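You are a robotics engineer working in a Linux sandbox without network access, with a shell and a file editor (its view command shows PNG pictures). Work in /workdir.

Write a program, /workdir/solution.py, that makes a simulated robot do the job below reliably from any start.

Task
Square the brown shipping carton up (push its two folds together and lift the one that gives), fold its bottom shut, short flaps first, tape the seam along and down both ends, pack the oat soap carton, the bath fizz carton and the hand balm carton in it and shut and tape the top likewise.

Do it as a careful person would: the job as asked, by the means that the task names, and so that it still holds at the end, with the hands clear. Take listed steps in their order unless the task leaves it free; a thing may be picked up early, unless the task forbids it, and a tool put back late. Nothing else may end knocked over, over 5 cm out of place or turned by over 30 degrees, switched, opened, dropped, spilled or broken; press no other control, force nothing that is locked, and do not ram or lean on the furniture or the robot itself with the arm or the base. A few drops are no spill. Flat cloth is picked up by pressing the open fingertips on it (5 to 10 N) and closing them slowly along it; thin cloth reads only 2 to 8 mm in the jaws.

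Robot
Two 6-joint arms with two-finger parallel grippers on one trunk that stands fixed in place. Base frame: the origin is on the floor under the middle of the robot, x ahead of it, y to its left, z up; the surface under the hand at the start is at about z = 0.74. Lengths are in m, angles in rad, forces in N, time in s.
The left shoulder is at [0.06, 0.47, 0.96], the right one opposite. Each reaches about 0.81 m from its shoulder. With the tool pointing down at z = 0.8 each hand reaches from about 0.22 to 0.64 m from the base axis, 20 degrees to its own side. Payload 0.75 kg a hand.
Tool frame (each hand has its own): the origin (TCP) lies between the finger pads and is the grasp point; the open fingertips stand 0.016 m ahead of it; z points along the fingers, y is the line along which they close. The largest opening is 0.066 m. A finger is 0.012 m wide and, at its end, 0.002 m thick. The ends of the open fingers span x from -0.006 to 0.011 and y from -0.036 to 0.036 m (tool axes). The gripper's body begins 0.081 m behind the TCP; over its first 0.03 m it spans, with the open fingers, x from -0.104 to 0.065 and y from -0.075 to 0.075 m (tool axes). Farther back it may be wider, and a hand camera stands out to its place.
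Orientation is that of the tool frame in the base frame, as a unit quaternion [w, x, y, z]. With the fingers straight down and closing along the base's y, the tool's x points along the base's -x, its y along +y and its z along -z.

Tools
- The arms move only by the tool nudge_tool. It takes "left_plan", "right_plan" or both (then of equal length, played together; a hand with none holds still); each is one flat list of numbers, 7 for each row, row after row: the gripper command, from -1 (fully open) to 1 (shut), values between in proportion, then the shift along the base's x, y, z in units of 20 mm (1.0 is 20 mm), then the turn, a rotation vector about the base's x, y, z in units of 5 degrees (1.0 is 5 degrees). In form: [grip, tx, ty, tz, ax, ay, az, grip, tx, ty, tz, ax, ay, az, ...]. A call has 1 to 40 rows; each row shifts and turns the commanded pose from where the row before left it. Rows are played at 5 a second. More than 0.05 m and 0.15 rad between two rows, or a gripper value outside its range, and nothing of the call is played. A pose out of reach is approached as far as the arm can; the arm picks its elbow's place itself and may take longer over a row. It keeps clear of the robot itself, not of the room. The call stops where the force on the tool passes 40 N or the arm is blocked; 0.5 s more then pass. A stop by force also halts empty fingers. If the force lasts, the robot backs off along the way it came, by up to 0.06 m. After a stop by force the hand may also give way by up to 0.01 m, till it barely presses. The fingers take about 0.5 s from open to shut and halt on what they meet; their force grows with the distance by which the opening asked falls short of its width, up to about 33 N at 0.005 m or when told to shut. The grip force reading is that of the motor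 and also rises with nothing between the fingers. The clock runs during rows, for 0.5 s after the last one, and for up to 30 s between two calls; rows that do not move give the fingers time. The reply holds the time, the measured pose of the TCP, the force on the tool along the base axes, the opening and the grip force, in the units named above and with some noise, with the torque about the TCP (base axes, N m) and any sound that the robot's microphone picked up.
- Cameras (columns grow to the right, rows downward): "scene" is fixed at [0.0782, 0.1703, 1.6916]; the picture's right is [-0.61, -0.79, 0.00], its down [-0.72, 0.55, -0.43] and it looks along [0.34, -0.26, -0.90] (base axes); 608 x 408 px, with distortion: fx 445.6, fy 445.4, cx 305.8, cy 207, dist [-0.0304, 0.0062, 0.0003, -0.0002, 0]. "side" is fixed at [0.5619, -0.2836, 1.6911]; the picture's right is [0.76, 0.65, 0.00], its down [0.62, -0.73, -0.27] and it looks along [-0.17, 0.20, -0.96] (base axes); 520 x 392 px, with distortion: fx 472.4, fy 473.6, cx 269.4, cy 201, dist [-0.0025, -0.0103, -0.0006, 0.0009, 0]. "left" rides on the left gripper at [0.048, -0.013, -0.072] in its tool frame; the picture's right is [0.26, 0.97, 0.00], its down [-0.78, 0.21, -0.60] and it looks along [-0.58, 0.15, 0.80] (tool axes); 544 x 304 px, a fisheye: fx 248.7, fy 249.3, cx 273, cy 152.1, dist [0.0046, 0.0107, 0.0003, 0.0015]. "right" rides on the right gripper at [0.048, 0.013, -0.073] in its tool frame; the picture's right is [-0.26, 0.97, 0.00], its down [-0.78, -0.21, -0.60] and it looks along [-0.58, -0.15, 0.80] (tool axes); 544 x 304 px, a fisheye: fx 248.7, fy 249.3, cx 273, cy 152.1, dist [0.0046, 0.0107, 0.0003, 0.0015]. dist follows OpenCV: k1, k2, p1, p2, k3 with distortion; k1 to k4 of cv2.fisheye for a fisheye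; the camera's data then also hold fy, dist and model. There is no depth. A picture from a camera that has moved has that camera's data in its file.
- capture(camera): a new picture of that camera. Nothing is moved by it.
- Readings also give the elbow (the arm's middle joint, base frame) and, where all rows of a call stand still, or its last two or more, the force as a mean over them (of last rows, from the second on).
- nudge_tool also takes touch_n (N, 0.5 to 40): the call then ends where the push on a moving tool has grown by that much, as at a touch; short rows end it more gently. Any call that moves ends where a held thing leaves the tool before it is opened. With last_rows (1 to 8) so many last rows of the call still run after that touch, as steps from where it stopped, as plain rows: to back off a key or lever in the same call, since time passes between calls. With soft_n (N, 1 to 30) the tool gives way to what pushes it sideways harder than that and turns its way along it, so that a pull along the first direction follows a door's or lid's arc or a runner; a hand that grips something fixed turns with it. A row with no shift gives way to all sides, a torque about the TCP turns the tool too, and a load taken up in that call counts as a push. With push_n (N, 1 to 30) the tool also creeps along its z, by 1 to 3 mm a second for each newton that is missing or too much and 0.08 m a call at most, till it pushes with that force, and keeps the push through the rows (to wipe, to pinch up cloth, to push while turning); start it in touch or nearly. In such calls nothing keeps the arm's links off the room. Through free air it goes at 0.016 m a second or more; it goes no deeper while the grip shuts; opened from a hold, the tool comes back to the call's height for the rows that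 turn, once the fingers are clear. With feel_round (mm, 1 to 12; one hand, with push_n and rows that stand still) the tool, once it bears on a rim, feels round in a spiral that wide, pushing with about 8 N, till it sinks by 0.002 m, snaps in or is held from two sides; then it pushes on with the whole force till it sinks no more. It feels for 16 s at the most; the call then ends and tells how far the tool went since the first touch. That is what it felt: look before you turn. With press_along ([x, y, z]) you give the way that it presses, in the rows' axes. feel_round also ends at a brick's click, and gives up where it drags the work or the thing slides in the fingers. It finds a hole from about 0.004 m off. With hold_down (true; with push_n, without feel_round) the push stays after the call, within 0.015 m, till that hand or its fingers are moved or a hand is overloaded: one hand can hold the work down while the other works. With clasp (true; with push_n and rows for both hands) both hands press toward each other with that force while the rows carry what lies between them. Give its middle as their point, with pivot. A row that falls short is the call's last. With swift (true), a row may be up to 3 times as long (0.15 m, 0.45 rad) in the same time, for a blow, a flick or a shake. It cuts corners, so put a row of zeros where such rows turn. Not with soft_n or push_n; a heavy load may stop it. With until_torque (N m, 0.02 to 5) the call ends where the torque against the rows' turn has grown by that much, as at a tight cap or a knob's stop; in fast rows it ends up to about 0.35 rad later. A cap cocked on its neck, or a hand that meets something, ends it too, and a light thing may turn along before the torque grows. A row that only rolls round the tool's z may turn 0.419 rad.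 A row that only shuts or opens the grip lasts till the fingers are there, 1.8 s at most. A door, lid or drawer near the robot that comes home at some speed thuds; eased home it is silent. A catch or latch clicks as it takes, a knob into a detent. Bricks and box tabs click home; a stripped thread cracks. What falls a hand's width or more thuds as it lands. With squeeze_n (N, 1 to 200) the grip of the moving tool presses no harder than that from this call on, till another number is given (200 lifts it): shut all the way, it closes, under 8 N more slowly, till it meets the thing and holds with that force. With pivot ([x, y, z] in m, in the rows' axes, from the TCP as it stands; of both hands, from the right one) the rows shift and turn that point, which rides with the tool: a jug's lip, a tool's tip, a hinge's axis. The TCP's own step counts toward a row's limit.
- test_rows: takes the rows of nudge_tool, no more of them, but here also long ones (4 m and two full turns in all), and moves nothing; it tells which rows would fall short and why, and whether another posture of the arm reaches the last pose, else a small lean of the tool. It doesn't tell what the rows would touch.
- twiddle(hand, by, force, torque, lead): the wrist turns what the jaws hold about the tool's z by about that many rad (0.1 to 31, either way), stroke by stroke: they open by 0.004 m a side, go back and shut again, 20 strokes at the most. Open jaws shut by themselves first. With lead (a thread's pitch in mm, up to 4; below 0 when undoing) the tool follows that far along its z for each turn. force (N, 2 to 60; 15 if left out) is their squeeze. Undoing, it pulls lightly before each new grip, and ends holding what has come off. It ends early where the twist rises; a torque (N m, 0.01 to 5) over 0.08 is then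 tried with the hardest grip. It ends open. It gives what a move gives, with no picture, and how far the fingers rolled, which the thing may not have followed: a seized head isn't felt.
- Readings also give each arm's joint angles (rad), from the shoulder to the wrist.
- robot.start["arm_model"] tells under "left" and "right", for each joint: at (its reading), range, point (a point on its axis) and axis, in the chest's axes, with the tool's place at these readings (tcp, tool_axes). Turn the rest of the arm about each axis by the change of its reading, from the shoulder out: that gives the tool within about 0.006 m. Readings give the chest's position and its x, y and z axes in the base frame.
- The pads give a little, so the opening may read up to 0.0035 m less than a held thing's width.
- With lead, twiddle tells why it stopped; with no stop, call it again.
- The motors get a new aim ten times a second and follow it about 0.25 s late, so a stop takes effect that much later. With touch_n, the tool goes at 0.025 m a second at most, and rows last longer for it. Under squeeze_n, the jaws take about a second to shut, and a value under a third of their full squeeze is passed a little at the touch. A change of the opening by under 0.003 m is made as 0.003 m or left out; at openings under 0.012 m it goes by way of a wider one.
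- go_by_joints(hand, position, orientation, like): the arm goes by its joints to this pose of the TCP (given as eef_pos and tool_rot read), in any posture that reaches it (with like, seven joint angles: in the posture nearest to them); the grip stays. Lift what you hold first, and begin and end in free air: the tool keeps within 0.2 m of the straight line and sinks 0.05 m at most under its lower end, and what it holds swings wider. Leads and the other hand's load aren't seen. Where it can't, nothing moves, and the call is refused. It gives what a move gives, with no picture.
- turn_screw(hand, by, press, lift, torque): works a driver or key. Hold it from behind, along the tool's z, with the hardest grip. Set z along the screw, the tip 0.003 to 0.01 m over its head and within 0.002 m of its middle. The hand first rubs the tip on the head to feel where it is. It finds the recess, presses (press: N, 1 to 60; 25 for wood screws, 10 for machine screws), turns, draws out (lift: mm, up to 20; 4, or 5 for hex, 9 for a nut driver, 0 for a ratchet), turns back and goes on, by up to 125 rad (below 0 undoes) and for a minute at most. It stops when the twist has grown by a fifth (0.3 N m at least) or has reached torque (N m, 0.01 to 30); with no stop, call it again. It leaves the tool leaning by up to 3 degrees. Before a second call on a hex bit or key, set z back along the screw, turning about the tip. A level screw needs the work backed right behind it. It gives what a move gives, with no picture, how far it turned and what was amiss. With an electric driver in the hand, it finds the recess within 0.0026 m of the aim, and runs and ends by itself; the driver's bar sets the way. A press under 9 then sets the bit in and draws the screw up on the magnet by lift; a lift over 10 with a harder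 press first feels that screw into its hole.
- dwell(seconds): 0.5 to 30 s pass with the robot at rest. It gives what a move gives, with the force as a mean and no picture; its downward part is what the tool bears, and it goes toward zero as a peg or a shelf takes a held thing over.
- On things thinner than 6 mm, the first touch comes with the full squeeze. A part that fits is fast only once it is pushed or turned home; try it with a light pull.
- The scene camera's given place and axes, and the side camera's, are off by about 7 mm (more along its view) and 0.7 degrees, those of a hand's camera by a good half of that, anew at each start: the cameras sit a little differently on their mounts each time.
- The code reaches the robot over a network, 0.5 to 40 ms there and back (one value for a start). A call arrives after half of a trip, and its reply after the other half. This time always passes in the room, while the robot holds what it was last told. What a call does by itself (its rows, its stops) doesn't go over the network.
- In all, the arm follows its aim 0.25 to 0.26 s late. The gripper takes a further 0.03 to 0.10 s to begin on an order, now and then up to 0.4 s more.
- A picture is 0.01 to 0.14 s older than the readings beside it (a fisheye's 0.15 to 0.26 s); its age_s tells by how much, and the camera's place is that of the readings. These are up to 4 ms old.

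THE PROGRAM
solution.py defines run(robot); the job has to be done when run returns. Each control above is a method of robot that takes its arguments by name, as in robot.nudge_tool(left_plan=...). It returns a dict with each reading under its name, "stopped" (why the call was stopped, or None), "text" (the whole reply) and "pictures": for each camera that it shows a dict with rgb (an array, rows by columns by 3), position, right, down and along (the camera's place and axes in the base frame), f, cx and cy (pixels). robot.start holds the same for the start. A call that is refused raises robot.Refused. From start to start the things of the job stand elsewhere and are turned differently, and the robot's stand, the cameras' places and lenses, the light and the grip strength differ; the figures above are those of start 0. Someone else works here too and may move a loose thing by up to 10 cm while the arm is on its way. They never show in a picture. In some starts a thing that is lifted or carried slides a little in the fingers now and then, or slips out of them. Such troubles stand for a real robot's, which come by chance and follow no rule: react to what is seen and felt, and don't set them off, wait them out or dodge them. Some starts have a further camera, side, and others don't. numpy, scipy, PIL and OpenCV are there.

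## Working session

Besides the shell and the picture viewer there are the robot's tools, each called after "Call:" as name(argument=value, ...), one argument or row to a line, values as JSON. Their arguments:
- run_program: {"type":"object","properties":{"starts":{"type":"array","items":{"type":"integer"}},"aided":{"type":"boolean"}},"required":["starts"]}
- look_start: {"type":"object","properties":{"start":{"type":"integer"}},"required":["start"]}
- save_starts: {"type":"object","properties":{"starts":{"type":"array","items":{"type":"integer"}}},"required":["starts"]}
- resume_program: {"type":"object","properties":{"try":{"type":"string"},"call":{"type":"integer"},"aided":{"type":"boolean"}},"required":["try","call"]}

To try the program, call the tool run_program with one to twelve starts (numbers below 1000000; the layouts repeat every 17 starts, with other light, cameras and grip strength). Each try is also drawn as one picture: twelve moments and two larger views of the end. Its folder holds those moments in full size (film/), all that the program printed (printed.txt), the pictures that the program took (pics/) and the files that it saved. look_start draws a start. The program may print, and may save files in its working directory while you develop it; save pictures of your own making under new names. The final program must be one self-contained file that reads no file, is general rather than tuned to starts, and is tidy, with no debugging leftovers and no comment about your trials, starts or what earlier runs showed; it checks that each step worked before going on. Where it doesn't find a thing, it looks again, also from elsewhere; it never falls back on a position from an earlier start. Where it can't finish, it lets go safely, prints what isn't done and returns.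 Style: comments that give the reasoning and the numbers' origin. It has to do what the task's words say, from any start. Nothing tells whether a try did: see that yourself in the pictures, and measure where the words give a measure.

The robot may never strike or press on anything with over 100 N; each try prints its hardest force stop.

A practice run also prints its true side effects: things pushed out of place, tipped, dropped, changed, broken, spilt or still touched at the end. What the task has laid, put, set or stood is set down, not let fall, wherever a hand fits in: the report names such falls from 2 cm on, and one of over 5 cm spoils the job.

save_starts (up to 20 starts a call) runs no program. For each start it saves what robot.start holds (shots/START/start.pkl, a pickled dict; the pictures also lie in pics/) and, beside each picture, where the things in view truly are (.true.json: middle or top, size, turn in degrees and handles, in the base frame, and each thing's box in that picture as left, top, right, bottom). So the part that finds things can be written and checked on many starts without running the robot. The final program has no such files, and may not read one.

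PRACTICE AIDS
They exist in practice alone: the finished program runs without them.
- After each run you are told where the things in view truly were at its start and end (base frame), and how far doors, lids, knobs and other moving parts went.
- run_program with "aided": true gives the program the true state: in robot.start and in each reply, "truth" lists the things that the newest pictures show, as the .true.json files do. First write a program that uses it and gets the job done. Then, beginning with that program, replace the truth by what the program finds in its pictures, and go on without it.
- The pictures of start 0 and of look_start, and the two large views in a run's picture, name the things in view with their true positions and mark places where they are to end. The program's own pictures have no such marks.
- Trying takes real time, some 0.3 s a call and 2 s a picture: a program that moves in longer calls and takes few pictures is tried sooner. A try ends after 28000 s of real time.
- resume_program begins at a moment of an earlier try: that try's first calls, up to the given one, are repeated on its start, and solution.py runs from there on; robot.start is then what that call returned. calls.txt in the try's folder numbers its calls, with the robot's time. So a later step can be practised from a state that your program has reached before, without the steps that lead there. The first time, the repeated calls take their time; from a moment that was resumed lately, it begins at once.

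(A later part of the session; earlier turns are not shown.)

Call:
run_program(
  starts=[142,143,144,145,146,147,148,149,150,151,152,153],
)

```text
start 142: the program ran to its end; ended at 1235 s after 803 calls; force stops 0; side effects: none; picture: runs/101_start142/film.png
truly, at the start (base frame, m): brown shipping carton middle [0.362, -0.246, 0.742], turned -79.0 degrees; oat soap carton middle [0.33, 0.123, 0.764], turned -120.0 degrees; brown shipping carton inside top [0.318, -0.255, 0.818], turned -79.0 degrees; bath fizz carton middle [0.393, 0.069, 0.768], turned -120.0 degrees; hand balm carton middle [0.465, 0.032, 0.765], turned -120.0 degrees; brown shipping carton back wall middle [0.391, -0.393, 0.751], turned to 178.0 degrees (shut 90.0, open 0.0); brown shipping carton back bottom flap middle [0.304, -0.41, 0.751], turned to 0.0 degrees (shut 90.0, open 0.0); brown shipping carton front bottom flap middle [0.275, -0.263, 0.742], turned to 0.0 degrees (shut 90.0, open 0.0); brown shipping carton right wall middle [0.398, -0.428, 0.744], turned to 2.0 degrees (shut 90.0, open 0.0); brown shipping carton left wall middle [0.355, -0.211, 0.748], turned to 2.0 degrees (shut 90.0, open 0.0); brown shipping carton right bottom flap middle [0.315, -0.444, 0.744], turned to -0.0 degrees (shut 90.0, open 0.0); brown shipping carton left bottom flap middle [0.272, -0.228, 0.748], turned to 0.0 degrees (shut 90.0, open 0.0); brown shipping carton back top flap middle [0.478, -0.376, 0.751], turned to 0.0 degrees (shut 90.0, open 0.0); brown shipping carton front top flap middle [0.449, -0.229, 0.742], turned to 0.0 degrees (shut 90.0, open 0.0); brown shipping carton right top flap middle [0.481, -0.411, 0.744], turned to -0.0 degrees (shut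 90.0, open 0.0); brown shipping carton left top flap middle [0.438, -0.195, 0.748], turned to 0.0 degrees (shut 90.0, open 0.0)
truly, at the end (base frame, m): brown shipping carton middle [0.44, -0.085, 0.792], turned -35.0 degrees; oat soap carton middle [0.39, -0.113, 0.762], turned -125.0 degrees; brown shipping carton inside top [0.395, -0.148, 0.748], turned -35.0 degrees; bath fizz carton middle [0.427, -0.153, 0.766], turned -124.0 degrees; hand balm carton middle [0.392, -0.147, 0.799], turned 56.0 degrees; brown shipping carton back top flap middle [0.378, -0.183, 0.843], turned to 90.3 degrees (shut 90.0, open 0.0); brown shipping carton back wall middle [0.356, -0.214, 0.792], turned to 92.3 degrees (shut 90.0, open 0.0); brown shipping carton right top flap middle [0.457, -0.193, 0.839], turned to 90.2 degrees (shut 90.0, open 0.0); brown shipping carton right wall middle [0.489, -0.214, 0.792], turned to 87.7 degrees (shut 90.0, open 0.0); brown shipping carton left top flap middle [0.338, -0.106, 0.839], turned to 90.4 degrees (shut 90.0, open 0.0); brown shipping carton front top flap middle [0.418, -0.116, 0.843], turned to 90.3 degrees (shut 90.0, open 0.0); brown shipping carton back bottom flap middle [0.378, -0.183, 0.742], turned to 90.0 degrees (shut 90.0, open 0.0); red tape gun middle [0.524, -0.653, 0.769], turned 2.0 degrees; carton leaflet middle [0.665, -0.308, 0.873], turned -90.0 degrees; brown shipping carton left wall middle [0.306, -0.086, 0.792], turned to 87.7 degrees (shut 90.0, open 0.0)
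truly, parts that move: brown shipping carton back wall turns from 90 (shut) to 0 (open) degrees: 178 at the start, 45 to 178 on the way, 92.3 at the end; brown shipping carton back bottom flap turns from 90 (shut) to 0 (open) degrees: 0 at the start, 0 to 90.3 on the way, 90 at the end; brown shipping carton front bottom flap turns from 90 (shut) to 0 (open) degrees: 0 at the start, 0 to 90.4 on the way, 90 at the end; brown shipping carton right wall turns from 90 (shut) to 0 (open) degrees: 2 at the start, 2 to 135 on the way, 87.7 at the end; brown shipping carton left wall turns from 90 (shut) to 0 (open) degrees: 2 at the start, 2 to 135 on the way, 87.7 at the end; brown shipping carton right bottom flap turns from 90 (shut) to 0 (open) degrees: -0 at the start, -0 to 157.1 on the way, 89.7 at the end; brown shipping carton left bottom flap turns from 90 (shut) to 0 (open) degrees: 0 at the start, 0 to 157.2 on the way, 89.7 at the end; brown shipping carton back top flap turns from 90 (shut) to 0 (open) degrees: 0 at the start, -1.2 to 90.4 on the way, 90.3 at the end
The carton is packed and taped shut.

start 143: the program ran to its end; ended at 1464 s after 977 calls; force stops 0; side effects: none; picture: runs/101_start143/film.png
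truly, at the start (base frame, m): brown shipping carton middle [0.453, -0.164, 0.742], turned -102.0 degrees; oat soap carton middle [0.479, 0.094, 0.764], turned 75.0 degrees; brown shipping carton inside top [0.409, -0.155, 0.818], turned -102.0 degrees; bath fizz carton middle [0.404, 0.13, 0.768], turned 75.0 degrees; hand balm carton middle [0.325, 0.146, 0.765], turned 75.0 degrees; brown shipping carton back bottom flap middle [0.335, -0.292, 0.751], turned to 0.0 degrees (shut 90.0, open 0.0); green work board middle [0.404, 0.125, 0.744], turned 75.0 degrees; brown shipping carton back wall middle [0.422, -0.31, 0.751], turned to 178.0 degrees (shut 90.0, open 0.0); brown shipping carton front bottom flap middle [0.366, -0.145, 0.742], turned to 0.0 degrees (shut 90.0, open 0.0); brown shipping carton left bottom flap middle [0.377, -0.112, 0.748], turned to 0.0 degrees (shut 90.0, open 0.0); brown shipping carton left wall middle [0.46, -0.13, 0.748], turned to 2.0 degrees (shut 90.0, open 0.0); brown shipping carton back top flap middle [0.508, -0.329, 0.751], turned to 0.0 degrees (shut 90.0, open 0.0); brown shipping carton front top flap middle [0.54, -0.183, 0.742], turned to 0.0 degrees (shut 90.0, open 0.0); brown shipping carton left top flap middle [0.543, -0.147, 0.748], turned to 0.0 degrees (shut 90.0, open 0.0); carton leaflet middle [0.69, -0.206, 0.873], turned -92.0 degrees; red tape gun middle [0.451, -0.612, 0.769], turned 11.0 degrees
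truly, at the end (base frame, m): brown shipping carton middle [0.432, -0.081, 0.792], turned -37.0 degrees; oat soap carton middle [0.38, -0.105, 0.762], turned -125.0 degrees; brown shipping carton inside top [0.386, -0.142, 0.748], turned -37.0 degrees; bath fizz carton middle [0.42, -0.147, 0.766], turned -127.0 degrees; hand balm carton middle [0.384, -0.138, 0.799], turned -126.0 degrees; brown shipping carton back top flap middle [0.368, -0.177, 0.843], turned to 90.3 degrees (shut 90.0, open 0.0); brown shipping carton back wall middle [0.345, -0.207, 0.792], turned to 92.4 degrees (shut 90.0, open 0.0); brown shipping carton right top flap middle [0.446, -0.189, 0.839], turned to 90.2 degrees (shut 90.0, open 0.0); red tape gun middle [0.457, -0.612, 0.769], turned 11.0 degrees; brown shipping carton right wall middle [0.478, -0.211, 0.792], turned to 87.6 degrees (shut 90.0, open 0.0); brown shipping carton left top flap middle [0.33, -0.099, 0.839], turned to 90.6 degrees (shut 90.0, open 0.0); brown shipping carton front top flap middle [0.409, -0.111, 0.843], turned to 90.3 degrees (shut 90.0, open 0.0); brown shipping carton back bottom flap middle [0.368, -0.177, 0.742], turned to 90.0 degrees (shut 90.0, open 0.0)
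truly, parts that move: brown shipping carton back bottom flap turns from 90 (shut) to 0 (open) degrees: 0 at the start, 0 to 90.3 on the way, 90 at the end; brown shipping carton back wall turns from 90 (shut) to 0 (open) degrees: 178 at the start, 45 to 178 on the way, 92.4 at the end; brown shipping carton front bottom flap turns from 90 (shut) to 0 (open) degrees: 0 at the start, 0 to 90.4 on the way, 90 at the end; brown shipping carton left bottom flap turns from 90 (shut) to 0 (open) degrees: 0 at the start, 0 to 159.9 on the way, 89.7 at the end; brown shipping carton left wall turns from 90 (shut) to 0 (open) degrees: 2 at the start, 2 to 135 on the way, 87.6 at the end; brown shipping carton back top flap turns from 90 (shut) to 0 (open) degrees: 0 at the start, -1.9 to 90.4 on the way, 90.3 at the end; brown shipping carton front top flap turns from 90 (shut) to 0 (open) degrees: 0 at the start, -0.4 to 90.3 on the way, 90.3 at the end; brown shipping carton left top flap turns from 90 (shut) to 0 (open) degrees: 0 at the start, -0.9 to 156.9 on the way, 90.6 at the end
Trouble while closing its top: the tape gun slipped out of the right hand
Trouble while closing its top: the tape gun slipped out of the right hand
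The carton is packed and taped shut.

start 144: the program ran to its end; ended at 1205 s after 786 calls; force stops 0; side effects: none; picture: runs/101_start144/film.png
truly, at the start (base frame, m): brown shipping carton middle [0.401, -0.083, 0.742], turned -76.0 degrees; oat soap carton middle [0.41, 0.243, 0.764], turned -52.0 degrees; brown shipping carton inside top [0.358, -0.094, 0.818], turned -76.0 degrees; bath fizz carton middle [0.484, 0.281, 0.768], turned -52.0 degrees; hand balm carton middle [0.545, 0.334, 0.765], turned -52.0 degrees; green work board middle [0.48, 0.284, 0.744], turned -52.0 degrees; brown shipping carton left bottom flap middle [0.31, -0.069, 0.748], turned to 0.0 degrees (shut 90.0, open 0.0); brown shipping carton front bottom flap middle [0.315, -0.104, 0.742], turned to 0.0 degrees (shut 90.0, open 0.0); brown shipping carton left wall middle [0.392, -0.049, 0.748], turned to 2.0 degrees (shut 90.0, open 0.0); brown shipping carton back bottom flap middle [0.351, -0.25, 0.751], turned to 0.0 degrees (shut 90.0, open 0.0); brown shipping carton back wall middle [0.437, -0.228, 0.751], turned to 178.0 degrees (shut 90.0, open 0.0); brown shipping carton left top flap middle [0.475, -0.028, 0.748], turned to 0.0 degrees (shut 90.0, open 0.0); brown shipping carton front top flap middle [0.487, -0.062, 0.742], turned to 0.0 degrees (shut 90.0, open 0.0); brown shipping carton back top flap middle [0.523, -0.207, 0.751], turned to 0.0 degrees (shut 90.0, open 0.0)
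truly, at the end (base frame, m): brown shipping carton middle [0.427, -0.086, 0.792], turned -36.0 degrees; oat soap carton middle [0.377, -0.11, 0.762], turned 54.0 degrees; brown shipping carton inside top [0.381, -0.148, 0.748], turned -36.0 degrees; bath fizz carton middle [0.414, -0.153, 0.766], turned 54.0 degrees; hand balm carton middle [0.378, -0.147, 0.799], turned 55.0 degrees; brown shipping carton back top flap middle [0.362, -0.182, 0.843], turned to 90.3 degrees (shut 90.0, open 0.0); red tape gun middle [0.473, -0.496, 0.769], turned 24.0 degrees; brown shipping carton back wall middle [0.339, -0.213, 0.792], turned to 91.8 degrees (shut 90.0, open 0.0); brown shipping carton right top flap middle [0.442, -0.194, 0.839], turned to 90.1 degrees (shut 90.0, open 0.0); green work board middle [0.48, 0.284, 0.744], turned -52.0 degrees; brown shipping carton right wall middle [0.473, -0.216, 0.792], turned to 88.2 degrees (shut 90.0, open 0.0); brown shipping carton left top flap middle [0.324, -0.105, 0.839], turned to 90.0 degrees (shut 90.0, open 0.0); brown shipping carton front top flap middle [0.404, -0.117, 0.843], turned to 90.3 degrees (shut 90.0, open 0.0); brown shipping carton back bottom flap middle [0.362, -0.182, 0.742], turned to 90.0 degrees (shut 90.0, open 0.0); brown shipping carton left wall middle [0.293, -0.083, 0.792], turned to 88.2 degrees (shut 90.0, open 0.0)
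truly, parts that move: brown shipping carton left bottom flap turns from 90 (shut) to 0 (open) degrees: 0 at the start, 0 to 160.4 on the way, 89.7 at the end; brown shipping carton front bottom flap turns from 90 (shut) to 0 (open) degrees: 0 at the start, 0 to 90.5 on the way, 90 at the end; brown shipping carton left wall turns from 90 (shut) to 0 (open) degrees: 2 at the start, 2 to 135 on the way, 88.2 at the end; brown shipping carton back bottom flap turns from 90 (shut) to 0 (open) degrees: 0 at the start, 0 to 90.4 on the way, 90 at the end; brown shipping carton back wall turns from 90 (shut) to 0 (open) degrees: 178 at the start, 45 to 178 on the way, 91.8 at the end; brown shipping carton left top flap turns from 90 (shut) to 0 (open) degrees: 0 at the start, -0.8 to 153.2 on the way, 90 at the end; brown shipping carton front top flap turns from 90 (shut) to 0 (open) degrees: 0 at the start, -0.3 to 90.3 on the way, 90.3 at the end; brown shipping carton back top flap turns from 90 (shut) to 0 (open) degrees: 0 at the start, -4 to 90.4 on the way, 90.3 at the end
The carton is packed and taped shut.

start 145: the program ran to its end; ended at 1394 s after 929 calls; force stops 0; side effects: none; picture: runs/101_start145/film.png
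truly, at the start (base frame, m): oat soap carton middle [0.419, 0.216, 0.764], turned 149.0 degrees; brown shipping carton inside top [0.386, -0.185, 0.818], turned -95.0 degrees; bath fizz carton middle [0.364, 0.153, 0.768], turned 149.0 degrees; hand balm carton middle [0.327, 0.082, 0.765], turned 149.0 degrees; brown shipping carton back wall middle [0.416, -0.339, 0.751], turned to 178.0 degrees (shut 90.0, open 0.0); brown shipping carton back bottom flap middle [0.327, -0.33, 0.751], turned to 0.0 degrees (shut 90.0, open 0.0); brown shipping carton back top flap middle [0.504, -0.347, 0.751], turned to 0.0 degrees (shut 90.0, open 0.0); brown shipping carton front bottom flap middle [0.342, -0.181, 0.742], turned to 0.0 degrees (shut 90.0, open 0.0); brown shipping carton left wall middle [0.433, -0.154, 0.748], turned to 2.0 degrees (shut 90.0, open 0.0); brown shipping carton left bottom flap middle [0.349, -0.146, 0.748], turned to 0.0 degrees (shut 90.0, open 0.0); brown shipping carton front top flap middle [0.518, -0.198, 0.742], turned to 0.0 degrees (shut 90.0, open 0.0); brown shipping carton left top flap middle [0.518, -0.162, 0.748], turned to 0.0 degrees (shut 90.0, open 0.0); green work board middle [0.369, 0.152, 0.744], turned 149.0 degrees; carton leaflet middle [0.692, -0.198, 0.873], turned -106.0 degrees; red tape gun middle [0.409, -0.575, 0.769], turned 1.0 degrees
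truly, at the end (base frame, m): brown shipping carton middle [0.435, -0.083, 0.792], turned -38.0 degrees; oat soap carton middle [0.384, -0.107, 0.762], turned -127.0 degrees; brown shipping carton inside top [0.388, -0.144, 0.748], turned -38.0 degrees; bath fizz carton middle [0.423, -0.15, 0.766], turned -128.0 degrees; hand balm carton middle [0.388, -0.138, 0.799], turned -127.0 degrees; red tape gun middle [0.417, -0.574, 0.769], turned 0.0 degrees; brown shipping carton back top flap middle [0.369, -0.178, 0.843], turned to 90.2 degrees (shut 90.0, open 0.0); brown shipping carton back wall middle [0.345, -0.208, 0.792], turned to 92.5 degrees (shut 90.0, open 0.0); brown shipping carton right top flap middle [0.447, -0.192, 0.839], turned to 90.1 degrees (shut 90.0, open 0.0); brown shipping carton right wall middle [0.478, -0.215, 0.792], turned to 87.5 degrees (shut 90.0, open 0.0); brown shipping carton left top flap middle [0.333, -0.099, 0.839], turned to 90.2 degrees (shut 90.0, open 0.0); brown shipping carton front top flap middle [0.412, -0.113, 0.843], turned to 90.3 degrees (shut 90.0, open 0.0); brown shipping carton back bottom flap middle [0.369, -0.178, 0.742], turned to 90.0 degrees (shut 90.0, open 0.0); green work board middle [0.369, 0.152, 0.744], turned 149.0 degrees
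truly, parts that move: brown shipping carton back wall turns from 90 (shut) to 0 (open) degrees: 178 at the start, 45 to 178 on the way, 92.5 at the end; brown shipping carton back bottom flap turns from 90 (shut) to 0 (open) degrees: 0 at the start, 0 to 90.4 on the way, 90 at the end; brown shipping carton back top flap turns from 90 (shut) to 0 (open) degrees: 0 at the start, -2.3 to 90.4 on the way, 90.2 at the end; brown shipping carton front bottom flap turns from 90 (shut) to 0 (open) degrees: 0 at the start, 0 to 90.4 on the way, 90 at the end; brown shipping carton left wall turns from 90 (shut) to 0 (open) degrees: 2 at the start, 2 to 135 on the way, 87.5 at the end; brown shipping carton left bottom flap turns from 90 (shut) to 0 (open) degrees: 0 at the start, 0 to 158.8 on the way, 89.7 at the end; brown shipping carton front top flap turns from 90 (shut) to 0 (open) degrees: 0 at the start, 0 to 90.3 on the way, 90.3 at the end; brown shipping carton left top flap turns from 90 (shut) to 0 (open) degrees: 0 at the start, -0.7 to 157.9 on the way, 90.2 at the end
Trouble while packing the bath fizz carton: the bath fizz carton was not where it had been seen
The carton is packed and taped shut.

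start 146: the program ran to its end; ended at 1665 s after 1120 calls; force stops 0; side effects: none; picture: runs/101_start146/film.png
truly, at the start (base frame, m): brown shipping carton middle [0.441, -0.115, 0.742], turned -95.0 degrees; oat soap carton middle [0.345, 0.274, 0.764], turned -126.0 degrees; brown shipping carton inside top [0.396, -0.111, 0.819], turned -95.0 degrees; bath fizz carton middle [0.402, 0.214, 0.768], turned -126.0 degrees; hand balm carton middle [0.47, 0.171, 0.765], turned -126.0 degrees; green work board middle [0.403, 0.219, 0.744], turned -126.0 degrees; brown shipping carton left bottom flap middle [0.359, -0.073, 0.748], turned to 0.0 degrees (shut 90.0, open 0.0); brown shipping carton front bottom flap middle [0.352, -0.107, 0.742], turned to -0.0 degrees (shut 90.0, open 0.0); brown shipping carton back bottom flap middle [0.339, -0.257, 0.751], turned to 0.0 degrees (shut 90.0, open 0.0); brown shipping carton left wall middle [0.444, -0.08, 0.748], turned to 2.0 degrees (shut 90.0, open 0.0); brown shipping carton back wall middle [0.428, -0.264, 0.751], turned to 178.0 degrees (shut 90.0, open 0.0); brown shipping carton left top flap middle [0.528, -0.087, 0.748], turned to 0.0 degrees (shut 90.0, open 0.0); brown shipping carton front top flap middle [0.529, -0.123, 0.742], turned to -0.0 degrees (shut 90.0, open 0.0); brown shipping carton back top flap middle [0.516, -0.272, 0.751], turned to 0.0 degrees (shut 90.0, open 0.0); carton leaflet middle [0.72, -0.123, 0.873], turned -75.0 degrees
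truly, at the end (base frame, m): brown shipping carton middle [0.425, -0.07, 0.792], turned -36.0 degrees; oat soap carton middle [0.373, -0.097, 0.762], turned -126.0 degrees; brown shipping carton inside top [0.379, -0.132, 0.748], turned -36.0 degrees; bath fizz carton middle [0.413, -0.137, 0.766], turned -124.0 degrees; brown shipping carton back top flap middle [0.361, -0.166, 0.843], turned to 90.3 degrees (shut 90.0, open 0.0); brown shipping carton back wall middle [0.339, -0.197, 0.792], turned to 92.3 degrees (shut 90.0, open 0.0); brown shipping carton right top flap middle [0.44, -0.178, 0.839], turned to 90.3 degrees (shut 90.0, open 0.0); brown shipping carton right wall middle [0.472, -0.199, 0.792], turned to 87.7 degrees (shut 90.0, open 0.0); green work board middle [0.403, 0.219, 0.744], turned -126.0 degrees; red tape gun middle [0.54, -0.569, 0.769], turned 17.0 degrees; brown shipping carton front top flap middle [0.402, -0.1, 0.843], turned to 90.3 degrees (shut 90.0, open 0.0); brown shipping carton left top flap middle [0.323, -0.089, 0.839], turned to 90.4 degrees (shut 90.0, open 0.0); brown shipping carton back bottom flap middle [0.361, -0.166, 0.742], turned to 90.0 degrees (shut 90.0, open 0.0)
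truly, parts that move: brown shipping carton left bottom flap turns from 90 (shut) to 0 (open) degrees: 0 at the start, 0 to 160.9 on the way, 89.7 at the end; brown shipping carton front bottom flap turns from 90 (shut) to 0 (open) degrees: -0 at the start, -0 to 90.5 on the way, 90 at the end; brown shipping carton back bottom flap turns from 90 (shut) to 0 (open) degrees: 0 at the start, 0 to 90.4 on the way, 90 at the end; brown shipping carton left wall turns from 90 (shut) to 0 (open) degrees: 2 at the start, 2 to 135 on the way, 87.7 at the end; brown shipping carton back wall turns from 90 (shut) to 0 (open) degrees: 178 at the start, 45 to 178 on the way, 92.3 at the end; brown shipping carton left top flap turns from 90 (shut) to 0 (open) degrees: 0 at the start, -0.6 to 157.8 on the way, 90.4 at the end; brown shipping carton front top flap turns from 90 (shut) to 0 (open) degrees: -0 at the start, -3.1 to 90.3 on the way, 90.3 at the end; brown shipping carton back top flap turns from 90 (shut) to 0 (open) degrees: 0 at the start, -1.5 to 90.4 on the way, 90.3 at the end
Trouble while packing the oat soap carton: the oat soap carton slipped out of the right hand
The tape does not cover the seam and both ends.
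Trouble while closing its top: a long flap is not down
The tape does not cover the seam and both ends.
The carton is packed and taped shut.

start 147: the program ran to its end; ended at 1615 s after 1128 calls; force stops 0; side effects: none; picture: runs/101_start147/film.png
truly, at the start (base frame, m): brown shipping carton middle [0.444, -0.161, 0.742], turned -120.0 degrees; oat soap carton middle [0.303, 0.085, 0.764], turned -73.0 degrees; brown shipping carton inside top [0.405, -0.139, 0.818], turned -120.0 degrees; bath fizz carton middle [0.386, 0.095, 0.768], turned -73.0 degrees; hand balm carton middle [0.46, 0.124, 0.765], turned -73.0 degrees; brown shipping carton back bottom flap middle [0.292, -0.246, 0.751], turned to 0.0 degrees (shut 90.0, open 0.0); brown shipping carton back wall middle [0.369, -0.291, 0.751], turned to 178.0 degrees (shut 90.0, open 0.0); brown shipping carton front bottom flap middle [0.367, -0.117, 0.742], turned to 0.0 degrees (shut 90.0, open 0.0); brown shipping carton left bottom flap middle [0.388, -0.088, 0.748], turned to 0.0 degrees (shut 90.0, open 0.0); brown shipping carton left wall middle [0.462, -0.131, 0.748], turned to 2.0 degrees (shut 90.0, open 0.0); green work board middle [0.382, 0.1, 0.744], turned -73.0 degrees; brown shipping carton right bottom flap middle [0.278, -0.278, 0.744], turned to -0.0 degrees (shut 90.0, open 0.0); brown shipping carton back top flap middle [0.445, -0.335, 0.751], turned to 0.0 degrees (shut 90.0, open 0.0); brown shipping carton front top flap middle [0.521, -0.206, 0.742], turned to 0.0 degrees (shut 90.0, open 0.0); brown shipping carton left top flap middle [0.535, -0.173, 0.748], turned to 0.0 degrees (shut 90.0, open 0.0); carton leaflet middle [0.707, -0.169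, 0.873], turned -92.0 degrees
truly, at the end (base frame, m): brown shipping carton middle [0.437, -0.079, 0.792], turned -36.0 degrees; oat soap carton middle [0.384, -0.102, 0.762], turned 53.0 degrees; brown shipping carton inside top [0.392, -0.141, 0.748], turned -36.0 degrees; bath fizz carton middle [0.424, -0.146, 0.766], turned 54.0 degrees; hand balm carton middle [0.388, -0.136, 0.799], turned 54.0 degrees; red tape gun middle [0.445, -0.553, 0.769], turned 5.0 degrees; brown shipping carton back top flap middle [0.37, -0.173, 0.843], turned to 90.4 degrees (shut 90.0, open 0.0); brown shipping carton back wall middle [0.347, -0.204, 0.792], turned to 90.2 degrees (shut 90.0, open 0.0); brown shipping carton left top flap middle [0.333, -0.098, 0.837], turned to 93.4 degrees (shut 90.0, open 0.0); brown shipping carton front top flap middle [0.415, -0.11, 0.843], turned to 90.5 degrees (shut 90.0, open 0.0); brown shipping carton back bottom flap middle [0.37, -0.173, 0.742], turned to 90.0 degrees (shut 90.0, open 0.0)
truly, parts that move: brown shipping carton back bottom flap turns from 90 (shut) to 0 (open) degrees: 0 at the start, 0 to 90.7 on the way, 90 at the end; brown shipping carton back wall turns from 90 (shut) to 0 (open) degrees: 178 at the start, 45 to 178 on the way, 90.2 at the end; brown shipping carton front bottom flap turns from 90 (shut) to 0 (open) degrees: 0 at the start, 0 to 90.8 on the way, 90 at the end; brown shipping carton left bottom flap turns from 90 (shut) to 0 (open) degrees: 0 at the start, 0 to 157.8 on the way, 89.7 at the end; brown shipping carton left wall turns from 90 (shut) to 0 (open) degrees: 2 at the start, 2 to 135 on the way, 89.8 at the end; brown shipping carton right bottom flap turns from 90 (shut)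 to 0 (open) degrees: -0 at the start, -0 to 156.5 on the way, 89.7 at the end; brown shipping carton back top flap turns from 90 (shut) to 0 (open) degrees: 0 at the start, -2 to 90.6 on the way, 90.4 at the end; brown shipping carton front top flap turns from 90 (shut) to 0 (open) degrees: 0 at the start, -0.2 to 90.6 on the way, 90.5 at the end
Trouble while finding the things: cannot find the oat soap carton
Trouble while finding the things: cannot find the oat soap carton
Trouble while finding the things: cannot find the oat soap carton
Trouble while squaring the carton up: something holds the left hand back
Trouble while packing the oat soap carton: the oat soap carton was not where it had been seen
The carton is packed and taped shut.

start 148: the program ran to its end; ended at 1523 s after 988 calls; force stops 0; side effects: none; picture: runs/101_start148/film.png
truly, at the start (base frame, m): brown shipping carton middle [0.453, -0.174, 0.742], turned -102.0 degrees; oat soap carton middle [0.42, 0.045, 0.764], turned -25.0 degrees; brown shipping carton inside top [0.41, -0.165, 0.818], turned -102.0 degrees; bath fizz carton middle [0.468, 0.113, 0.768], turned -25.0 degrees; hand balm carton middle [0.497, 0.188, 0.765], turned -25.0 degrees; green work board middle [0.462, 0.114, 0.744], turned -25.0 degrees; brown shipping carton back bottom flap middle [0.335, -0.303, 0.751], turned to 0.0 degrees (shut 90.0, open 0.0); brown shipping carton back wall middle [0.422, -0.321, 0.751], turned to 178.0 degrees (shut 90.0, open 0.0); brown shipping carton back top flap middle [0.509, -0.339, 0.751], turned to 0.0 degrees (shut 90.0, open 0.0); brown shipping carton front bottom flap middle [0.366, -0.156, 0.742], turned to 0.0 degrees (shut 90.0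, open 0.0); brown shipping carton left bottom flap middle [0.377, -0.122, 0.748], turned to 0.0 degrees (shut 90.0, open 0.0); brown shipping carton left wall middle [0.46, -0.14, 0.748], turned to 2.0 degrees (shut 90.0, open 0.0); brown shipping carton front top flap middle [0.54, -0.192, 0.742], turned to 0.0 degrees (shut 90.0, open 0.0); brown shipping carton left top flap middle [0.543, -0.157, 0.748], turned to 0.0 degrees (shut 90.0, open 0.0); carton leaflet middle [0.766, -0.213, 0.873], turned -106.0 degrees
truly, at the end (base frame, m): brown shipping carton middle [0.437, -0.086, 0.792], turned -37.0 degrees; oat soap carton middle [0.389, -0.109, 0.762], turned 54.0 degrees; brown shipping carton inside top [0.391, -0.147, 0.748], turned -37.0 degrees; bath fizz carton middle [0.427, -0.147, 0.766], turned 54.0 degrees; hand balm carton middle [0.39, -0.141, 0.799], turned 55.0 degrees; brown shipping carton back top flap middle [0.372, -0.181, 0.843], turned to 90.3 degrees (shut 90.0, open 0.0); brown shipping carton back wall middle [0.349, -0.212, 0.792], turned to 92.4 degrees (shut 90.0, open 0.0); brown shipping carton right wall middle [0.482, -0.216, 0.792], turned to 87.6 degrees (shut 90.0, open 0.0); brown shipping carton left top flap middle [0.335, -0.103, 0.838], turned to 91.5 degrees (shut 90.0, open 0.0); brown shipping carton front top flap middle [0.414, -0.116, 0.843], turned to 90.4 degrees (shut 90.0, open 0.0); brown shipping carton back bottom flap middle [0.372, -0.181, 0.742], turned to 90.0 degrees (shut 90.0, open 0.0); red tape gun middle [0.566, -0.608, 0.769], turned 6.0 degrees; brown shipping carton left wall middle [0.304, -0.081, 0.792], turned to 87.6 degrees (shut 90.0, open 0.0)
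truly, parts that move: brown shipping carton back bottom flap turns from 90 (shut) to 0 (open) degrees: 0 at the start, 0 to 90.4 on the way, 90 at the end; brown shipping carton back wall turns from 90 (shut) to 0 (open) degrees: 178 at the start, 45 to 178 on the way, 92.4 at the end; brown shipping carton back top flap turns from 90 (shut) to 0 (open) degrees: 0 at the start, -2.9 to 90.4 on the way, 90.3 at the end; brown shipping carton front bottom flap turns from 90 (shut) to 0 (open) degrees: 0 at the start, 0 to 90.4 on the way, 90 at the end; brown shipping carton left bottom flap turns from 90 (shut) to 0 (open) degrees: 0 at the start, 0 to 157.8 on the way, 89.7 at the end; brown shipping carton left wall turns from 90 (shut) to 0 (open) degrees: 2 at the start, 2 to 135 on the way, 87.6 at the end; brown shipping carton front top flap turns from 90 (shut) to 0 (open) degrees: 0 at the start, -0.5 to 90.4 on the way, 90.4 at the end; brown shipping carton left top flap turns from 90 (shut) to 0 (open) degrees: 0 at the start, -0.5 to 157.9 on the way, 91.5 at the end
Trouble while closing its top: the tape gun slipped out of the right hand
Trouble while closing its top: the tape gun slipped out of the right hand
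The carton is packed and taped shut.

start 149: the program ran to its end; ended at 1711 s after 1133 calls; force stops 0; side effects: none; picture: runs/101_start149/film.png
truly, at the start (base frame, m): oat soap carton middle [0.352, 0.143, 0.764], turned -63.0 degrees; brown shipping carton inside top [0.427, -0.095, 0.818], turned -104.0 degrees; bath fizz carton middle [0.432, 0.166, 0.768], turned -63.0 degrees; hand balm carton middle [0.501, 0.207, 0.765], turned -63.0 degrees; brown shipping carton back bottom flap middle [0.347, -0.229, 0.751], turned to 0.0 degrees (shut 90.0, open 0.0); brown shipping carton front bottom flap middle [0.384, -0.084, 0.742], turned to 0.0 degrees (shut 90.0, open 0.0); brown shipping carton left bottom flap middle [0.397, -0.051, 0.748], turned to 0.0 degrees (shut 90.0, open 0.0); brown shipping carton right bottom flap middle [0.342, -0.264, 0.744], turned to -0.0 degrees (shut 90.0, open 0.0); brown shipping carton back wall middle [0.433, -0.251, 0.751], turned to 178.0 degrees (shut 90.0, open 0.0); brown shipping carton left wall middle [0.479, -0.072, 0.748], turned to 2.0 degrees (shut 90.0, open 0.0); brown shipping carton right wall middle [0.425, -0.285, 0.744], turned to 2.0 degrees (shut 90.0, open 0.0); green work board middle [0.427, 0.17, 0.744], turned -63.0 degrees; brown shipping carton back top flap middle [0.519, -0.273, 0.751], turned to 0.0 degrees (shut 90.0, open 0.0); brown shipping carton front top flap middle [0.556, -0.128, 0.742], turned to 0.0 degrees (shut 90.0, open 0.0); brown shipping carton left top flap middle [0.561, -0.093, 0.748], turned to 0.0 degrees (shut 90.0, open 0.0); brown shipping carton right top flap middle [0.507, -0.306, 0.744], turned to -0.0 degrees (shut 90.0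, open 0.0)
truly, at the end (base frame, m): brown shipping carton middle [0.436, -0.08, 0.792], turned -35.0 degrees; oat soap carton middle [0.381, -0.106, 0.763], turned 58.0 degrees; brown shipping carton inside top [0.392, -0.143, 0.748], turned -35.0 degrees; bath fizz carton middle [0.423, -0.144, 0.766], turned 56.0 degrees; hand balm carton middle [0.391, -0.136, 0.8], turned 56.0 degrees; red tape gun middle [0.453, -0.516, 0.769], turned 5.0 degrees; brown shipping carton back top flap middle [0.373, -0.177, 0.843], turned to 90.3 degrees (shut 90.0, open 0.0); brown shipping carton back wall middle [0.351, -0.208, 0.792], turned to 91.6 degrees (shut 90.0, open 0.0); brown shipping carton right top flap middle [0.453, -0.187, 0.839], turned to 91.0 degrees (shut 90.0, open 0.0); brown shipping carton right wall middle [0.485, -0.208, 0.792], turned to 88.4 degrees (shut 90.0, open 0.0); brown shipping carton left top flap middle [0.333, -0.101, 0.838], turned to 91.8 degrees (shut 90.0, open 0.0); brown shipping carton front top flap middle [0.414, -0.111, 0.843], turned to 90.4 degrees (shut 90.0, open 0.0); brown shipping carton back bottom flap middle [0.373, -0.177, 0.742], turned to 90.0 degrees (shut 90.0, open 0.0); brown shipping carton right bottom flap middle [0.453, -0.187, 0.745], turned to 89.7 degrees (shut 90.0, open 0.0); green work board middle [0.428, 0.17, 0.744], turned -63.0 degrees; brown shipping carton left wall middle [0.302, -0.08, 0.792], turned to 88.4 degrees (shut 90.0, open 0.0)
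truly, parts that move: brown shipping carton back bottom flap turns from 90 (shut) to 0 (open) degrees: 0 at the start, 0 to 90.4 on the way, 90 at the end; brown shipping carton front bottom flap turns from 90 (shut) to 0 (open) degrees: 0 at the start, 0 to 90.6 on the way, 90 at the end; brown shipping carton left bottom flap turns from 90 (shut) to 0 (open) degrees: 0 at the start, 0 to 159.3 on the way, 89.7 at the end; brown shipping carton right bottom flap turns from 90 (shut) to 0 (open) degrees: -0 at the start, -0 to 159.2 on the way, 89.7 at the end; brown shipping carton back wall turns from 90 (shut) to 0 (open) degrees: 178 at the start, 45 to 178 on the way, 91.6 at the end; brown shipping carton left wall turns from 90 (shut) to 0 (open) degrees: 2 at the start, 2 to 135 on the way, 88.4 at the end; brown shipping carton right wall turns from 90 (shut) to 0 (open) degrees: 2 at the start, 2 to 135 on the way, 88.4 at the end; brown shipping carton back top flap turns from 90 (shut) to 0 (open) degrees: 0 at the start, -0.8 to 90.5 on the way, 90.3 at the end
Trouble while closing its bottom: the tape gun slipped out of the right hand
Trouble while turning it over: the carton was not where it had been seen
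Trouble while packing the bath fizz carton: the bath fizz carton was not where it had been seen
Trouble while closing its top: the tape gun slipped out of the right hand
The carton is packed and taped shut.

start 150: the program ran to its end; ended at 1332 s after 864 calls; force stops 0; side effects: none; picture: runs/101_start150/film.png
truly, at the start (base frame, m): brown shipping carton middle [0.431, -0.242, 0.742], turned -113.0 degrees; oat soap carton middle [0.467, 0.181, 0.764], turned 133.0 degrees; brown shipping carton inside top [0.39, -0.225, 0.818], turned -113.0 degrees; bath fizz carton middle [0.397, 0.136, 0.768], turned 133.0 degrees; hand balm carton middle [0.342, 0.077, 0.765], turned 133.0 degrees; brown shipping carton left bottom flap middle [0.367, -0.177, 0.748], turned to 0.0 degrees (shut 90.0, open 0.0); brown shipping carton front bottom flap middle [0.349, -0.207, 0.742], turned to 0.0 degrees (shut 90.0, open 0.0); brown shipping carton left wall middle [0.445, -0.209, 0.748], turned to 2.0 degrees (shut 90.0, open 0.0); brown shipping carton back bottom flap middle [0.291, -0.346, 0.751], turned to 0.0 degrees (shut 90.0, open 0.0); brown shipping carton back wall middle [0.373, -0.38, 0.751], turned to 178.0 degrees (shut 90.0, open 0.0); green work board middle [0.402, 0.133, 0.744], turned 133.0 degrees; brown shipping carton left top flap middle [0.523, -0.242, 0.748], turned to 0.0 degrees (shut 90.0, open 0.0); brown shipping carton front top flap middle [0.513, -0.276, 0.742], turned to 0.0 degrees (shut 90.0, open 0.0); brown shipping carton right bottom flap middle [0.282, -0.38, 0.744], turned to -0.0 degrees (shut 90.0, open 0.0); brown shipping carton back top flap middle [0.455, -0.414, 0.751], turned to 0.0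 degrees (shut 90.0, open 0.0); carton leaflet middle [0.72, -0.231, 0.873], turned -94.0 degrees
truly, at the end (base frame, m): brown shipping carton middle [0.435, -0.075, 0.792], turned -37.0 degrees; oat soap carton middle [0.385, -0.1, 0.762], turned -126.0 degrees; brown shipping carton inside top [0.39, -0.136, 0.748], turned -37.0 degrees; bath fizz carton middle [0.424, -0.143, 0.767], turned -126.0 degrees; hand balm carton middle [0.386, -0.132, 0.798], turned -126.0 degrees; brown shipping carton back top flap middle [0.369, -0.169, 0.843], turned to 90.4 degrees (shut 90.0, open 0.0); brown shipping carton back wall middle [0.346, -0.2, 0.792], turned to 91.0 degrees (shut 90.0, open 0.0); red tape gun middle [0.481, -0.598, 0.769], turned 25.0 degrees; brown shipping carton left top flap middle [0.332, -0.093, 0.837], turned to 93.3 degrees (shut 90.0, open 0.0); brown shipping carton front top flap middle [0.413, -0.105, 0.843], turned to 90.5 degrees (shut 90.0, open 0.0); brown shipping carton back bottom flap middle [0.368, -0.169, 0.742], turned to 90.0 degrees (shut 90.0, open 0.0)
truly, parts that move: brown shipping carton left bottom flap turns from 90 (shut) to 0 (open) degrees: 0 at the start, 0 to 157.3 on the way, 89.7 at the end; brown shipping carton front bottom flap turns from 90 (shut) to 0 (open) degrees: 0 at the start, 0 to 90.8 on the way, 90 at the end; brown shipping carton left wall turns from 90 (shut) to 0 (open) degrees: 2 at the start, 2 to 135 on the way, 89 at the end; brown shipping carton back bottom flap turns from 90 (shut) to 0 (open) degrees: 0 at the start, 0 to 90.6 on the way, 90 at the end; brown shipping carton back wall turns from 90 (shut) to 0 (open) degrees: 178 at the start, 45 to 178 on the way, 91 at the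 end; brown shipping carton left top flap turns from 90 (shut) to 0 (open) degrees: 0 at the start, -0.6 to 158.7 on the way, 93.3 at the end; brown shipping carton front top flap turns from 90 (shut) to 0 (open) degrees: 0 at the start, 0 to 90.5 on the way, 90.5 at the end; brown shipping carton right bottom flap turns from 90 (shut) to 0 (open) degrees: -0 at the start, -0 to 162 on the way, 89.7 at the end
The carton is packed and taped shut.

start 151: the program ran to its end; ended at 1548 s after 995 calls; force stops 0; side effects: none; picture: runs/101_start151/film.png
truly, at the start (base frame, m): brown shipping carton middle [0.343, -0.115, 0.742], turned -117.0 degrees; oat soap carton middle [0.345, 0.173, 0.764], turned -71.0 degrees; brown shipping carton inside top [0.303, -0.095, 0.818], turned -117.0 degrees; bath fizz carton middle [0.427, 0.185, 0.768], turned -71.0 degrees; hand balm carton middle [0.501, 0.215, 0.765], turned -71.0 degrees; brown shipping carton front top flap middle [0.422, -0.155, 0.742], turned to 0.0 degrees (shut 90.0, open 0.0); brown shipping carton left top flap middle [0.435, -0.121, 0.748], turned to 0.0 degrees (shut 90.0, open 0.0); brown shipping carton left wall middle [0.359, -0.083, 0.748], turned to 2.0 degrees (shut 90.0, open 0.0); brown shipping carton back top flap middle [0.355, -0.288, 0.751], turned to 0.0 degrees (shut 90.0, open 0.0); brown shipping carton back wall middle [0.276, -0.248, 0.751], turned to 178.0 degrees (shut 90.0, open 0.0); carton leaflet middle [0.61, -0.245, 0.873], turned -89.0 degrees; brown shipping carton left bottom flap middle [0.283, -0.045, 0.748], turned to 0.0 degrees (shut 90.0, open 0.0); brown shipping carton front bottom flap middle [0.264, -0.075, 0.742],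 turned to 0.0 degrees (shut 90.0, open 0.0); brown shipping carton back bottom flap middle [0.196, -0.208, 0.751], turned to 0.0 degrees (shut 90.0, open 0.0); green work board middle [0.424, 0.189, 0.744], turned -71.0 degrees
truly, at the end (base frame, m): brown shipping carton middle [0.417, -0.093, 0.792], turned -40.0 degrees; oat soap carton middle [0.366, -0.114, 0.762], turned -130.0 degrees; brown shipping carton inside top [0.368, -0.152, 0.748], turned -40.0 degrees; bath fizz carton middle [0.4, -0.156, 0.766], turned -130.0 degrees; hand balm carton middle [0.366, -0.144, 0.799], turned -129.0 degrees; brown shipping carton back top flap middle [0.345, -0.183, 0.843], turned to 90.3 degrees (shut 90.0, open 0.0); brown shipping carton right top flap middle [0.424, -0.201, 0.838], turned to 91.4 degrees (shut 90.0, open 0.0); brown shipping carton back wall middle [0.32, -0.212, 0.792], turned to 91.2 degrees (shut 90.0, open 0.0); brown shipping carton right wall middle [0.454, -0.225, 0.792], turned to 88.8 degrees (shut 90.0, open 0.0); red tape gun middle [0.478, -0.606, 0.769], turned -8.0 degrees; brown shipping carton front top flap middle [0.392, -0.122, 0.843], turned to 90.4 degrees (shut 90.0, open 0.0); brown shipping carton left top flap middle [0.313, -0.105, 0.838], turned to 92.4 degrees (shut 90.0, open 0.0); brown shipping carton back bottom flap middle [0.345, -0.183, 0.742], turned to 90.0 degrees (shut 90.0, open 0.0); green work board middle [0.424, 0.189, 0.744], turned -71.0 degrees; carton leaflet middle [0.61, -0.245, 0.873], turned -89.0 degrees; brown shipping carton left wall middle [0.283, -0.081, 0.792], turned to 88.8 degrees (shut 90.0, open 0.0)
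truly, parts that move: brown shipping carton front top flap turns from 90 (shut) to 0 (open) degrees: 0 at the start, -0.1 to 90.5 on the way, 90.4 at the end; brown shipping carton left top flap turns from 90 (shut) to 0 (open) degrees: 0 at the start, -0.6 to 158.4 on the way, 92.4 at the end; brown shipping carton left wall turns from 90 (shut) to 0 (open) degrees: 2 at the start, 2 to 135 on the way, 88.8 at the end; brown shipping carton back top flap turns from 90 (shut) to 0 (open) degrees: 0 at the start, -1.6 to 90.5 on the way, 90.3 at the end; brown shipping carton back wall turns from 90 (shut) to 0 (open) degrees: 178 at the start, 45 to 178 on the way, 91.2 at the end; brown shipping carton left bottom flap turns from 90 (shut) to 0 (open) degrees: 0 at the start, 0 to 160.3 on the way, 89.7 at the end; brown shipping carton front bottom flap turns from 90 (shut) to 0 (open) degrees: 0 at the start, 0 to 90.7 on the way, 90 at the end; brown shipping carton back bottom flap turns from 90 (shut) to 0 (open) degrees: 0 at the start, 0 to 90.5 on the way, 90 at the end
The carton is packed and taped shut.

start 152: the program ran to its end; ended at 1403 s after 937 calls; force stops 0; side effects: none; picture: runs/101_start152/film.png
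truly, at the start (base frame, m): brown shipping carton middle [0.347, -0.189, 0.742], turned -97.0 degrees; oat soap carton middle [0.523, 0.086, 0.764], turned 82.0 degrees; brown shipping carton inside top [0.303, -0.184, 0.818], turned -97.0 degrees; bath fizz carton middle [0.444, 0.112, 0.768], turned 82.0 degrees; hand balm carton middle [0.364, 0.119, 0.765], turned 82.0 degrees; green work board middle [0.445, 0.107, 0.744], turned 82.0 degrees; brown shipping carton back top flap middle [0.417, -0.349, 0.751], turned to 0.0 degrees (shut 90.0, open 0.0); brown shipping carton back wall middle [0.329, -0.338, 0.751], turned to 178.0 degrees (shut 90.0, open 0.0); brown shipping carton left wall middle [0.351, -0.155, 0.748], turned to 2.0 degrees (shut 90.0, open 0.0); brown shipping carton left bottom flap middle [0.267, -0.144, 0.748], turned to 0.0 degrees (shut 90.0, open 0.0); carton leaflet middle [0.641, -0.271, 0.873], turned -98.0 degrees; brown shipping carton front top flap middle [0.435, -0.2, 0.742], turned to 0.0 degrees (shut 90.0, open 0.0); brown shipping carton back bottom flap middle [0.24, -0.327, 0.751], turned to 0.0 degrees (shut 90.0, open 0.0); brown shipping carton left top flap middle [0.436, -0.165, 0.748], turned to 0.0 degrees (shut 90.0, open 0.0); brown shipping carton front bottom flap middle [0.259, -0.178, 0.742], turned to 0.0 degrees (shut 90.0, open 0.0); red tape gun middle [0.469, -0.585, 0.769], turned -3.0 degrees
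truly, at the end (base frame, m): brown shipping carton middle [0.422, -0.089, 0.792], turned -38.0 degrees; oat soap carton middle [0.37, -0.113, 0.762], turned -127.0 degrees; brown shipping carton inside top [0.375, -0.149, 0.748], turned -38.0 degrees; bath fizz carton middle [0.409, -0.157, 0.766], turned -127.0 degrees; hand balm carton middle [0.373, -0.145, 0.798], turned -127.0 degrees; brown shipping carton back top flap middle [0.354, -0.182, 0.843], turned to 90.3 degrees (shut 90.0, open 0.0); brown shipping carton back wall middle [0.331, -0.212, 0.792], turned to 91.5 degrees (shut 90.0, open 0.0); brown shipping carton right top flap middle [0.434, -0.196, 0.839], turned to 90.6 degrees (shut 90.0, open 0.0); red tape gun middle [0.482, -0.58, 0.769], turned -2.0 degrees; brown shipping carton right wall middle [0.464, -0.219, 0.792], turned to 88.5 degrees (shut 90.0, open 0.0); brown shipping carton front top flap middle [0.399, -0.119, 0.843], turned to 90.3 degrees (shut 90.0, open 0.0); brown shipping carton left top flap middle [0.319, -0.104, 0.839], turned to 90.5 degrees (shut 90.0, open 0.0); brown shipping carton back bottom flap middle [0.354, -0.182, 0.742], turned to 90.0 degrees (shut 90.0, open 0.0); carton leaflet middle [0.641, -0.271, 0.873], turned -98.0 degrees; brown shipping carton left wall middle [0.288, -0.082, 0.792], turned to 88.5 degrees (shut 90.0, open 0.0)
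truly, parts that move: brown shipping carton back top flap turns from 90 (shut) to 0 (open) degrees: 0 at the start, -2.2 to 90.5 on the way, 90.3 at the end; brown shipping carton back wall turns from 90 (shut) to 0 (open) degrees: 178 at the start, 45 to 178 on the way, 91.5 at the end; brown shipping carton left wall turns from 90 (shut) to 0 (open) degrees: 2 at the start, 2 to 135 on the way, 88.5 at the end; brown shipping carton left bottom flap turns from 90 (shut) to 0 (open) degrees: 0 at the start, 0 to 157.9 on the way, 89.7 at the end; brown shipping carton front top flap turns from 90 (shut) to 0 (open) degrees: 0 at the start, -2.1 to 90.4 on the way, 90.3 at the end; brown shipping carton back bottom flap turns from 90 (shut) to 0 (open) degrees: 0 at the start, 0 to 90.5 on the way, 90 at the end; brown shipping carton left top flap turns from 90 (shut) to 0 (open) degrees: 0 at the start, -0.9 to 155.7 on the way, 90.5 at the end; brown shipping carton front bottom flap turns from 90 (shut) to 0 (open) degrees: 0 at the start, 0 to 90.7 on the way, 90 at the end
The tape does not cover the seam and both ends.
Trouble while closing its bottom: cannot find the carton
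The carton is packed and taped shut.

start 153: the program ran to its end; ended at 1410 s after 960 calls; force stops 0; side effects: none; picture: runs/101_start153/film.png
truly, at the start (base frame, m): brown shipping carton middle [0.375, -0.056, 0.742], turned -86.0 degrees; oat soap carton middle [0.446, 0.166, 0.764], turned 67.0 degrees; brown shipping carton inside top [0.331, -0.059, 0.818], turned -86.0 degrees; bath fizz carton middle [0.377, 0.212, 0.768], turned 67.0 degrees; hand balm carton middle [0.301, 0.239, 0.765], turned 67.0 degrees; green work board middle [0.377, 0.207, 0.744], turned 67.0 degrees; brown shipping carton left bottom flap middle [0.288, -0.027, 0.748], turned to 0.0 degrees (shut 90.0, open 0.0); brown shipping carton front bottom flap middle [0.287, -0.062, 0.742], turned to 0.0 degrees (shut 90.0, open 0.0); brown shipping carton left wall middle [0.373, -0.021, 0.748], turned to 2.0 degrees (shut 90.0, open 0.0); brown shipping carton back bottom flap middle [0.297, -0.212, 0.751], turned to 0.0 degrees (shut 90.0, open 0.0); brown shipping carton left top flap middle [0.458, -0.015, 0.748], turned to 0.0 degrees (shut 90.0, open 0.0); brown shipping carton back wall middle [0.386, -0.206, 0.751], turned to 178.0 degrees (shut 90.0, open 0.0); brown shipping carton front top flap middle [0.464, -0.05, 0.742], turned to 0.0 degrees (shut 90.0, open 0.0); brown shipping carton back top flap middle [0.475, -0.199, 0.751], turned to 0.0 degrees (shut 90.0, open 0.0)
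truly, at the end (base frame, m): brown shipping carton middle [0.431, -0.089, 0.792], turned -40.0 degrees; oat soap carton middle [0.377, -0.112, 0.762], turned -129.0 degrees; brown shipping carton inside top [0.382, -0.148, 0.748], turned -40.0 degrees; bath fizz carton middle [0.414, -0.155, 0.766], turned -129.0 degrees; hand balm carton middle [0.383, -0.142, 0.799], turned 52.0 degrees; red tape gun middle [0.469, -0.472, 0.769], turned 11.0 degrees; brown shipping carton back top flap middle [0.361, -0.181, 0.843], turned to 90.3 degrees (shut 90.0, open 0.0); brown shipping carton back wall middle [0.336, -0.21, 0.792], turned to 91.9 degrees (shut 90.0, open 0.0); brown shipping carton right top flap middle [0.439, -0.198, 0.839], turned to 90.6 degrees (shut 90.0, open 0.0); brown shipping carton right wall middle [0.469, -0.221, 0.792], turned to 88.1 degrees (shut 90.0, open 0.0); green work board middle [0.376, 0.207, 0.744], turned 67.0 degrees; brown shipping carton front top flap middle [0.406, -0.119, 0.843], turned to 90.4 degrees (shut 90.0, open 0.0); brown shipping carton left top flap middle [0.327, -0.102, 0.839], turned to 90.8 degrees (shut 90.0, open 0.0); brown shipping carton back bottom flap middle [0.361, -0.181, 0.742], turned to 90.0 degrees (shut 90.0, open 0.0)
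truly, parts that move: brown shipping carton left bottom flap turns from 90 (shut) to 0 (open) degrees: 0 at the start, 0 to 157.6 on the way, 89.7 at the end; brown shipping carton front bottom flap turns from 90 (shut) to 0 (open) degrees: 0 at the start, 0 to 90.5 on the way, 90 at the end; brown shipping carton left wall turns from 90 (shut) to 0 (open) degrees: 2 at the start, 2 to 135 on the way, 88.1 at the end; brown shipping carton back bottom flap turns from 90 (shut) to 0 (open) degrees: 0 at the start, 0 to 90.4 on the way, 90 at the end; brown shipping carton left top flap turns from 90 (shut) to 0 (open) degrees: 0 at the start, -0.6 to 156.7 on the way, 90.8 at the end; brown shipping carton back wall turns from 90 (shut) to 0 (open) degrees: 178 at the start, 45 to 178 on the way, 91.9 at the end; brown shipping carton front top flap turns from 90 (shut) to 0 (open) degrees: 0 at the start, -1.2 to 90.4 on the way, 90.4 at the end; brown shipping carton back top flap turns from 90 (shut) to 0 (open) degrees: 0 at the start, -3 to 90.4 on the way, 90.3 at the end
Trouble while packing the oat soap carton: the oat soap carton was not where it had been seen
Trouble while packing the oat soap carton: stopped in row 8 (left hand): the force on the tool changed by as much as was asked; the commanded pose now lies on the row's line, as far along as the tool got
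Trouble while packing the bath fizz carton: the bath fizz carton slipped out of the left hand
Trouble while packing the bath fizz carton: the bath fizz carton slipped out of the right hand
The carton is packed and taped shut.
```

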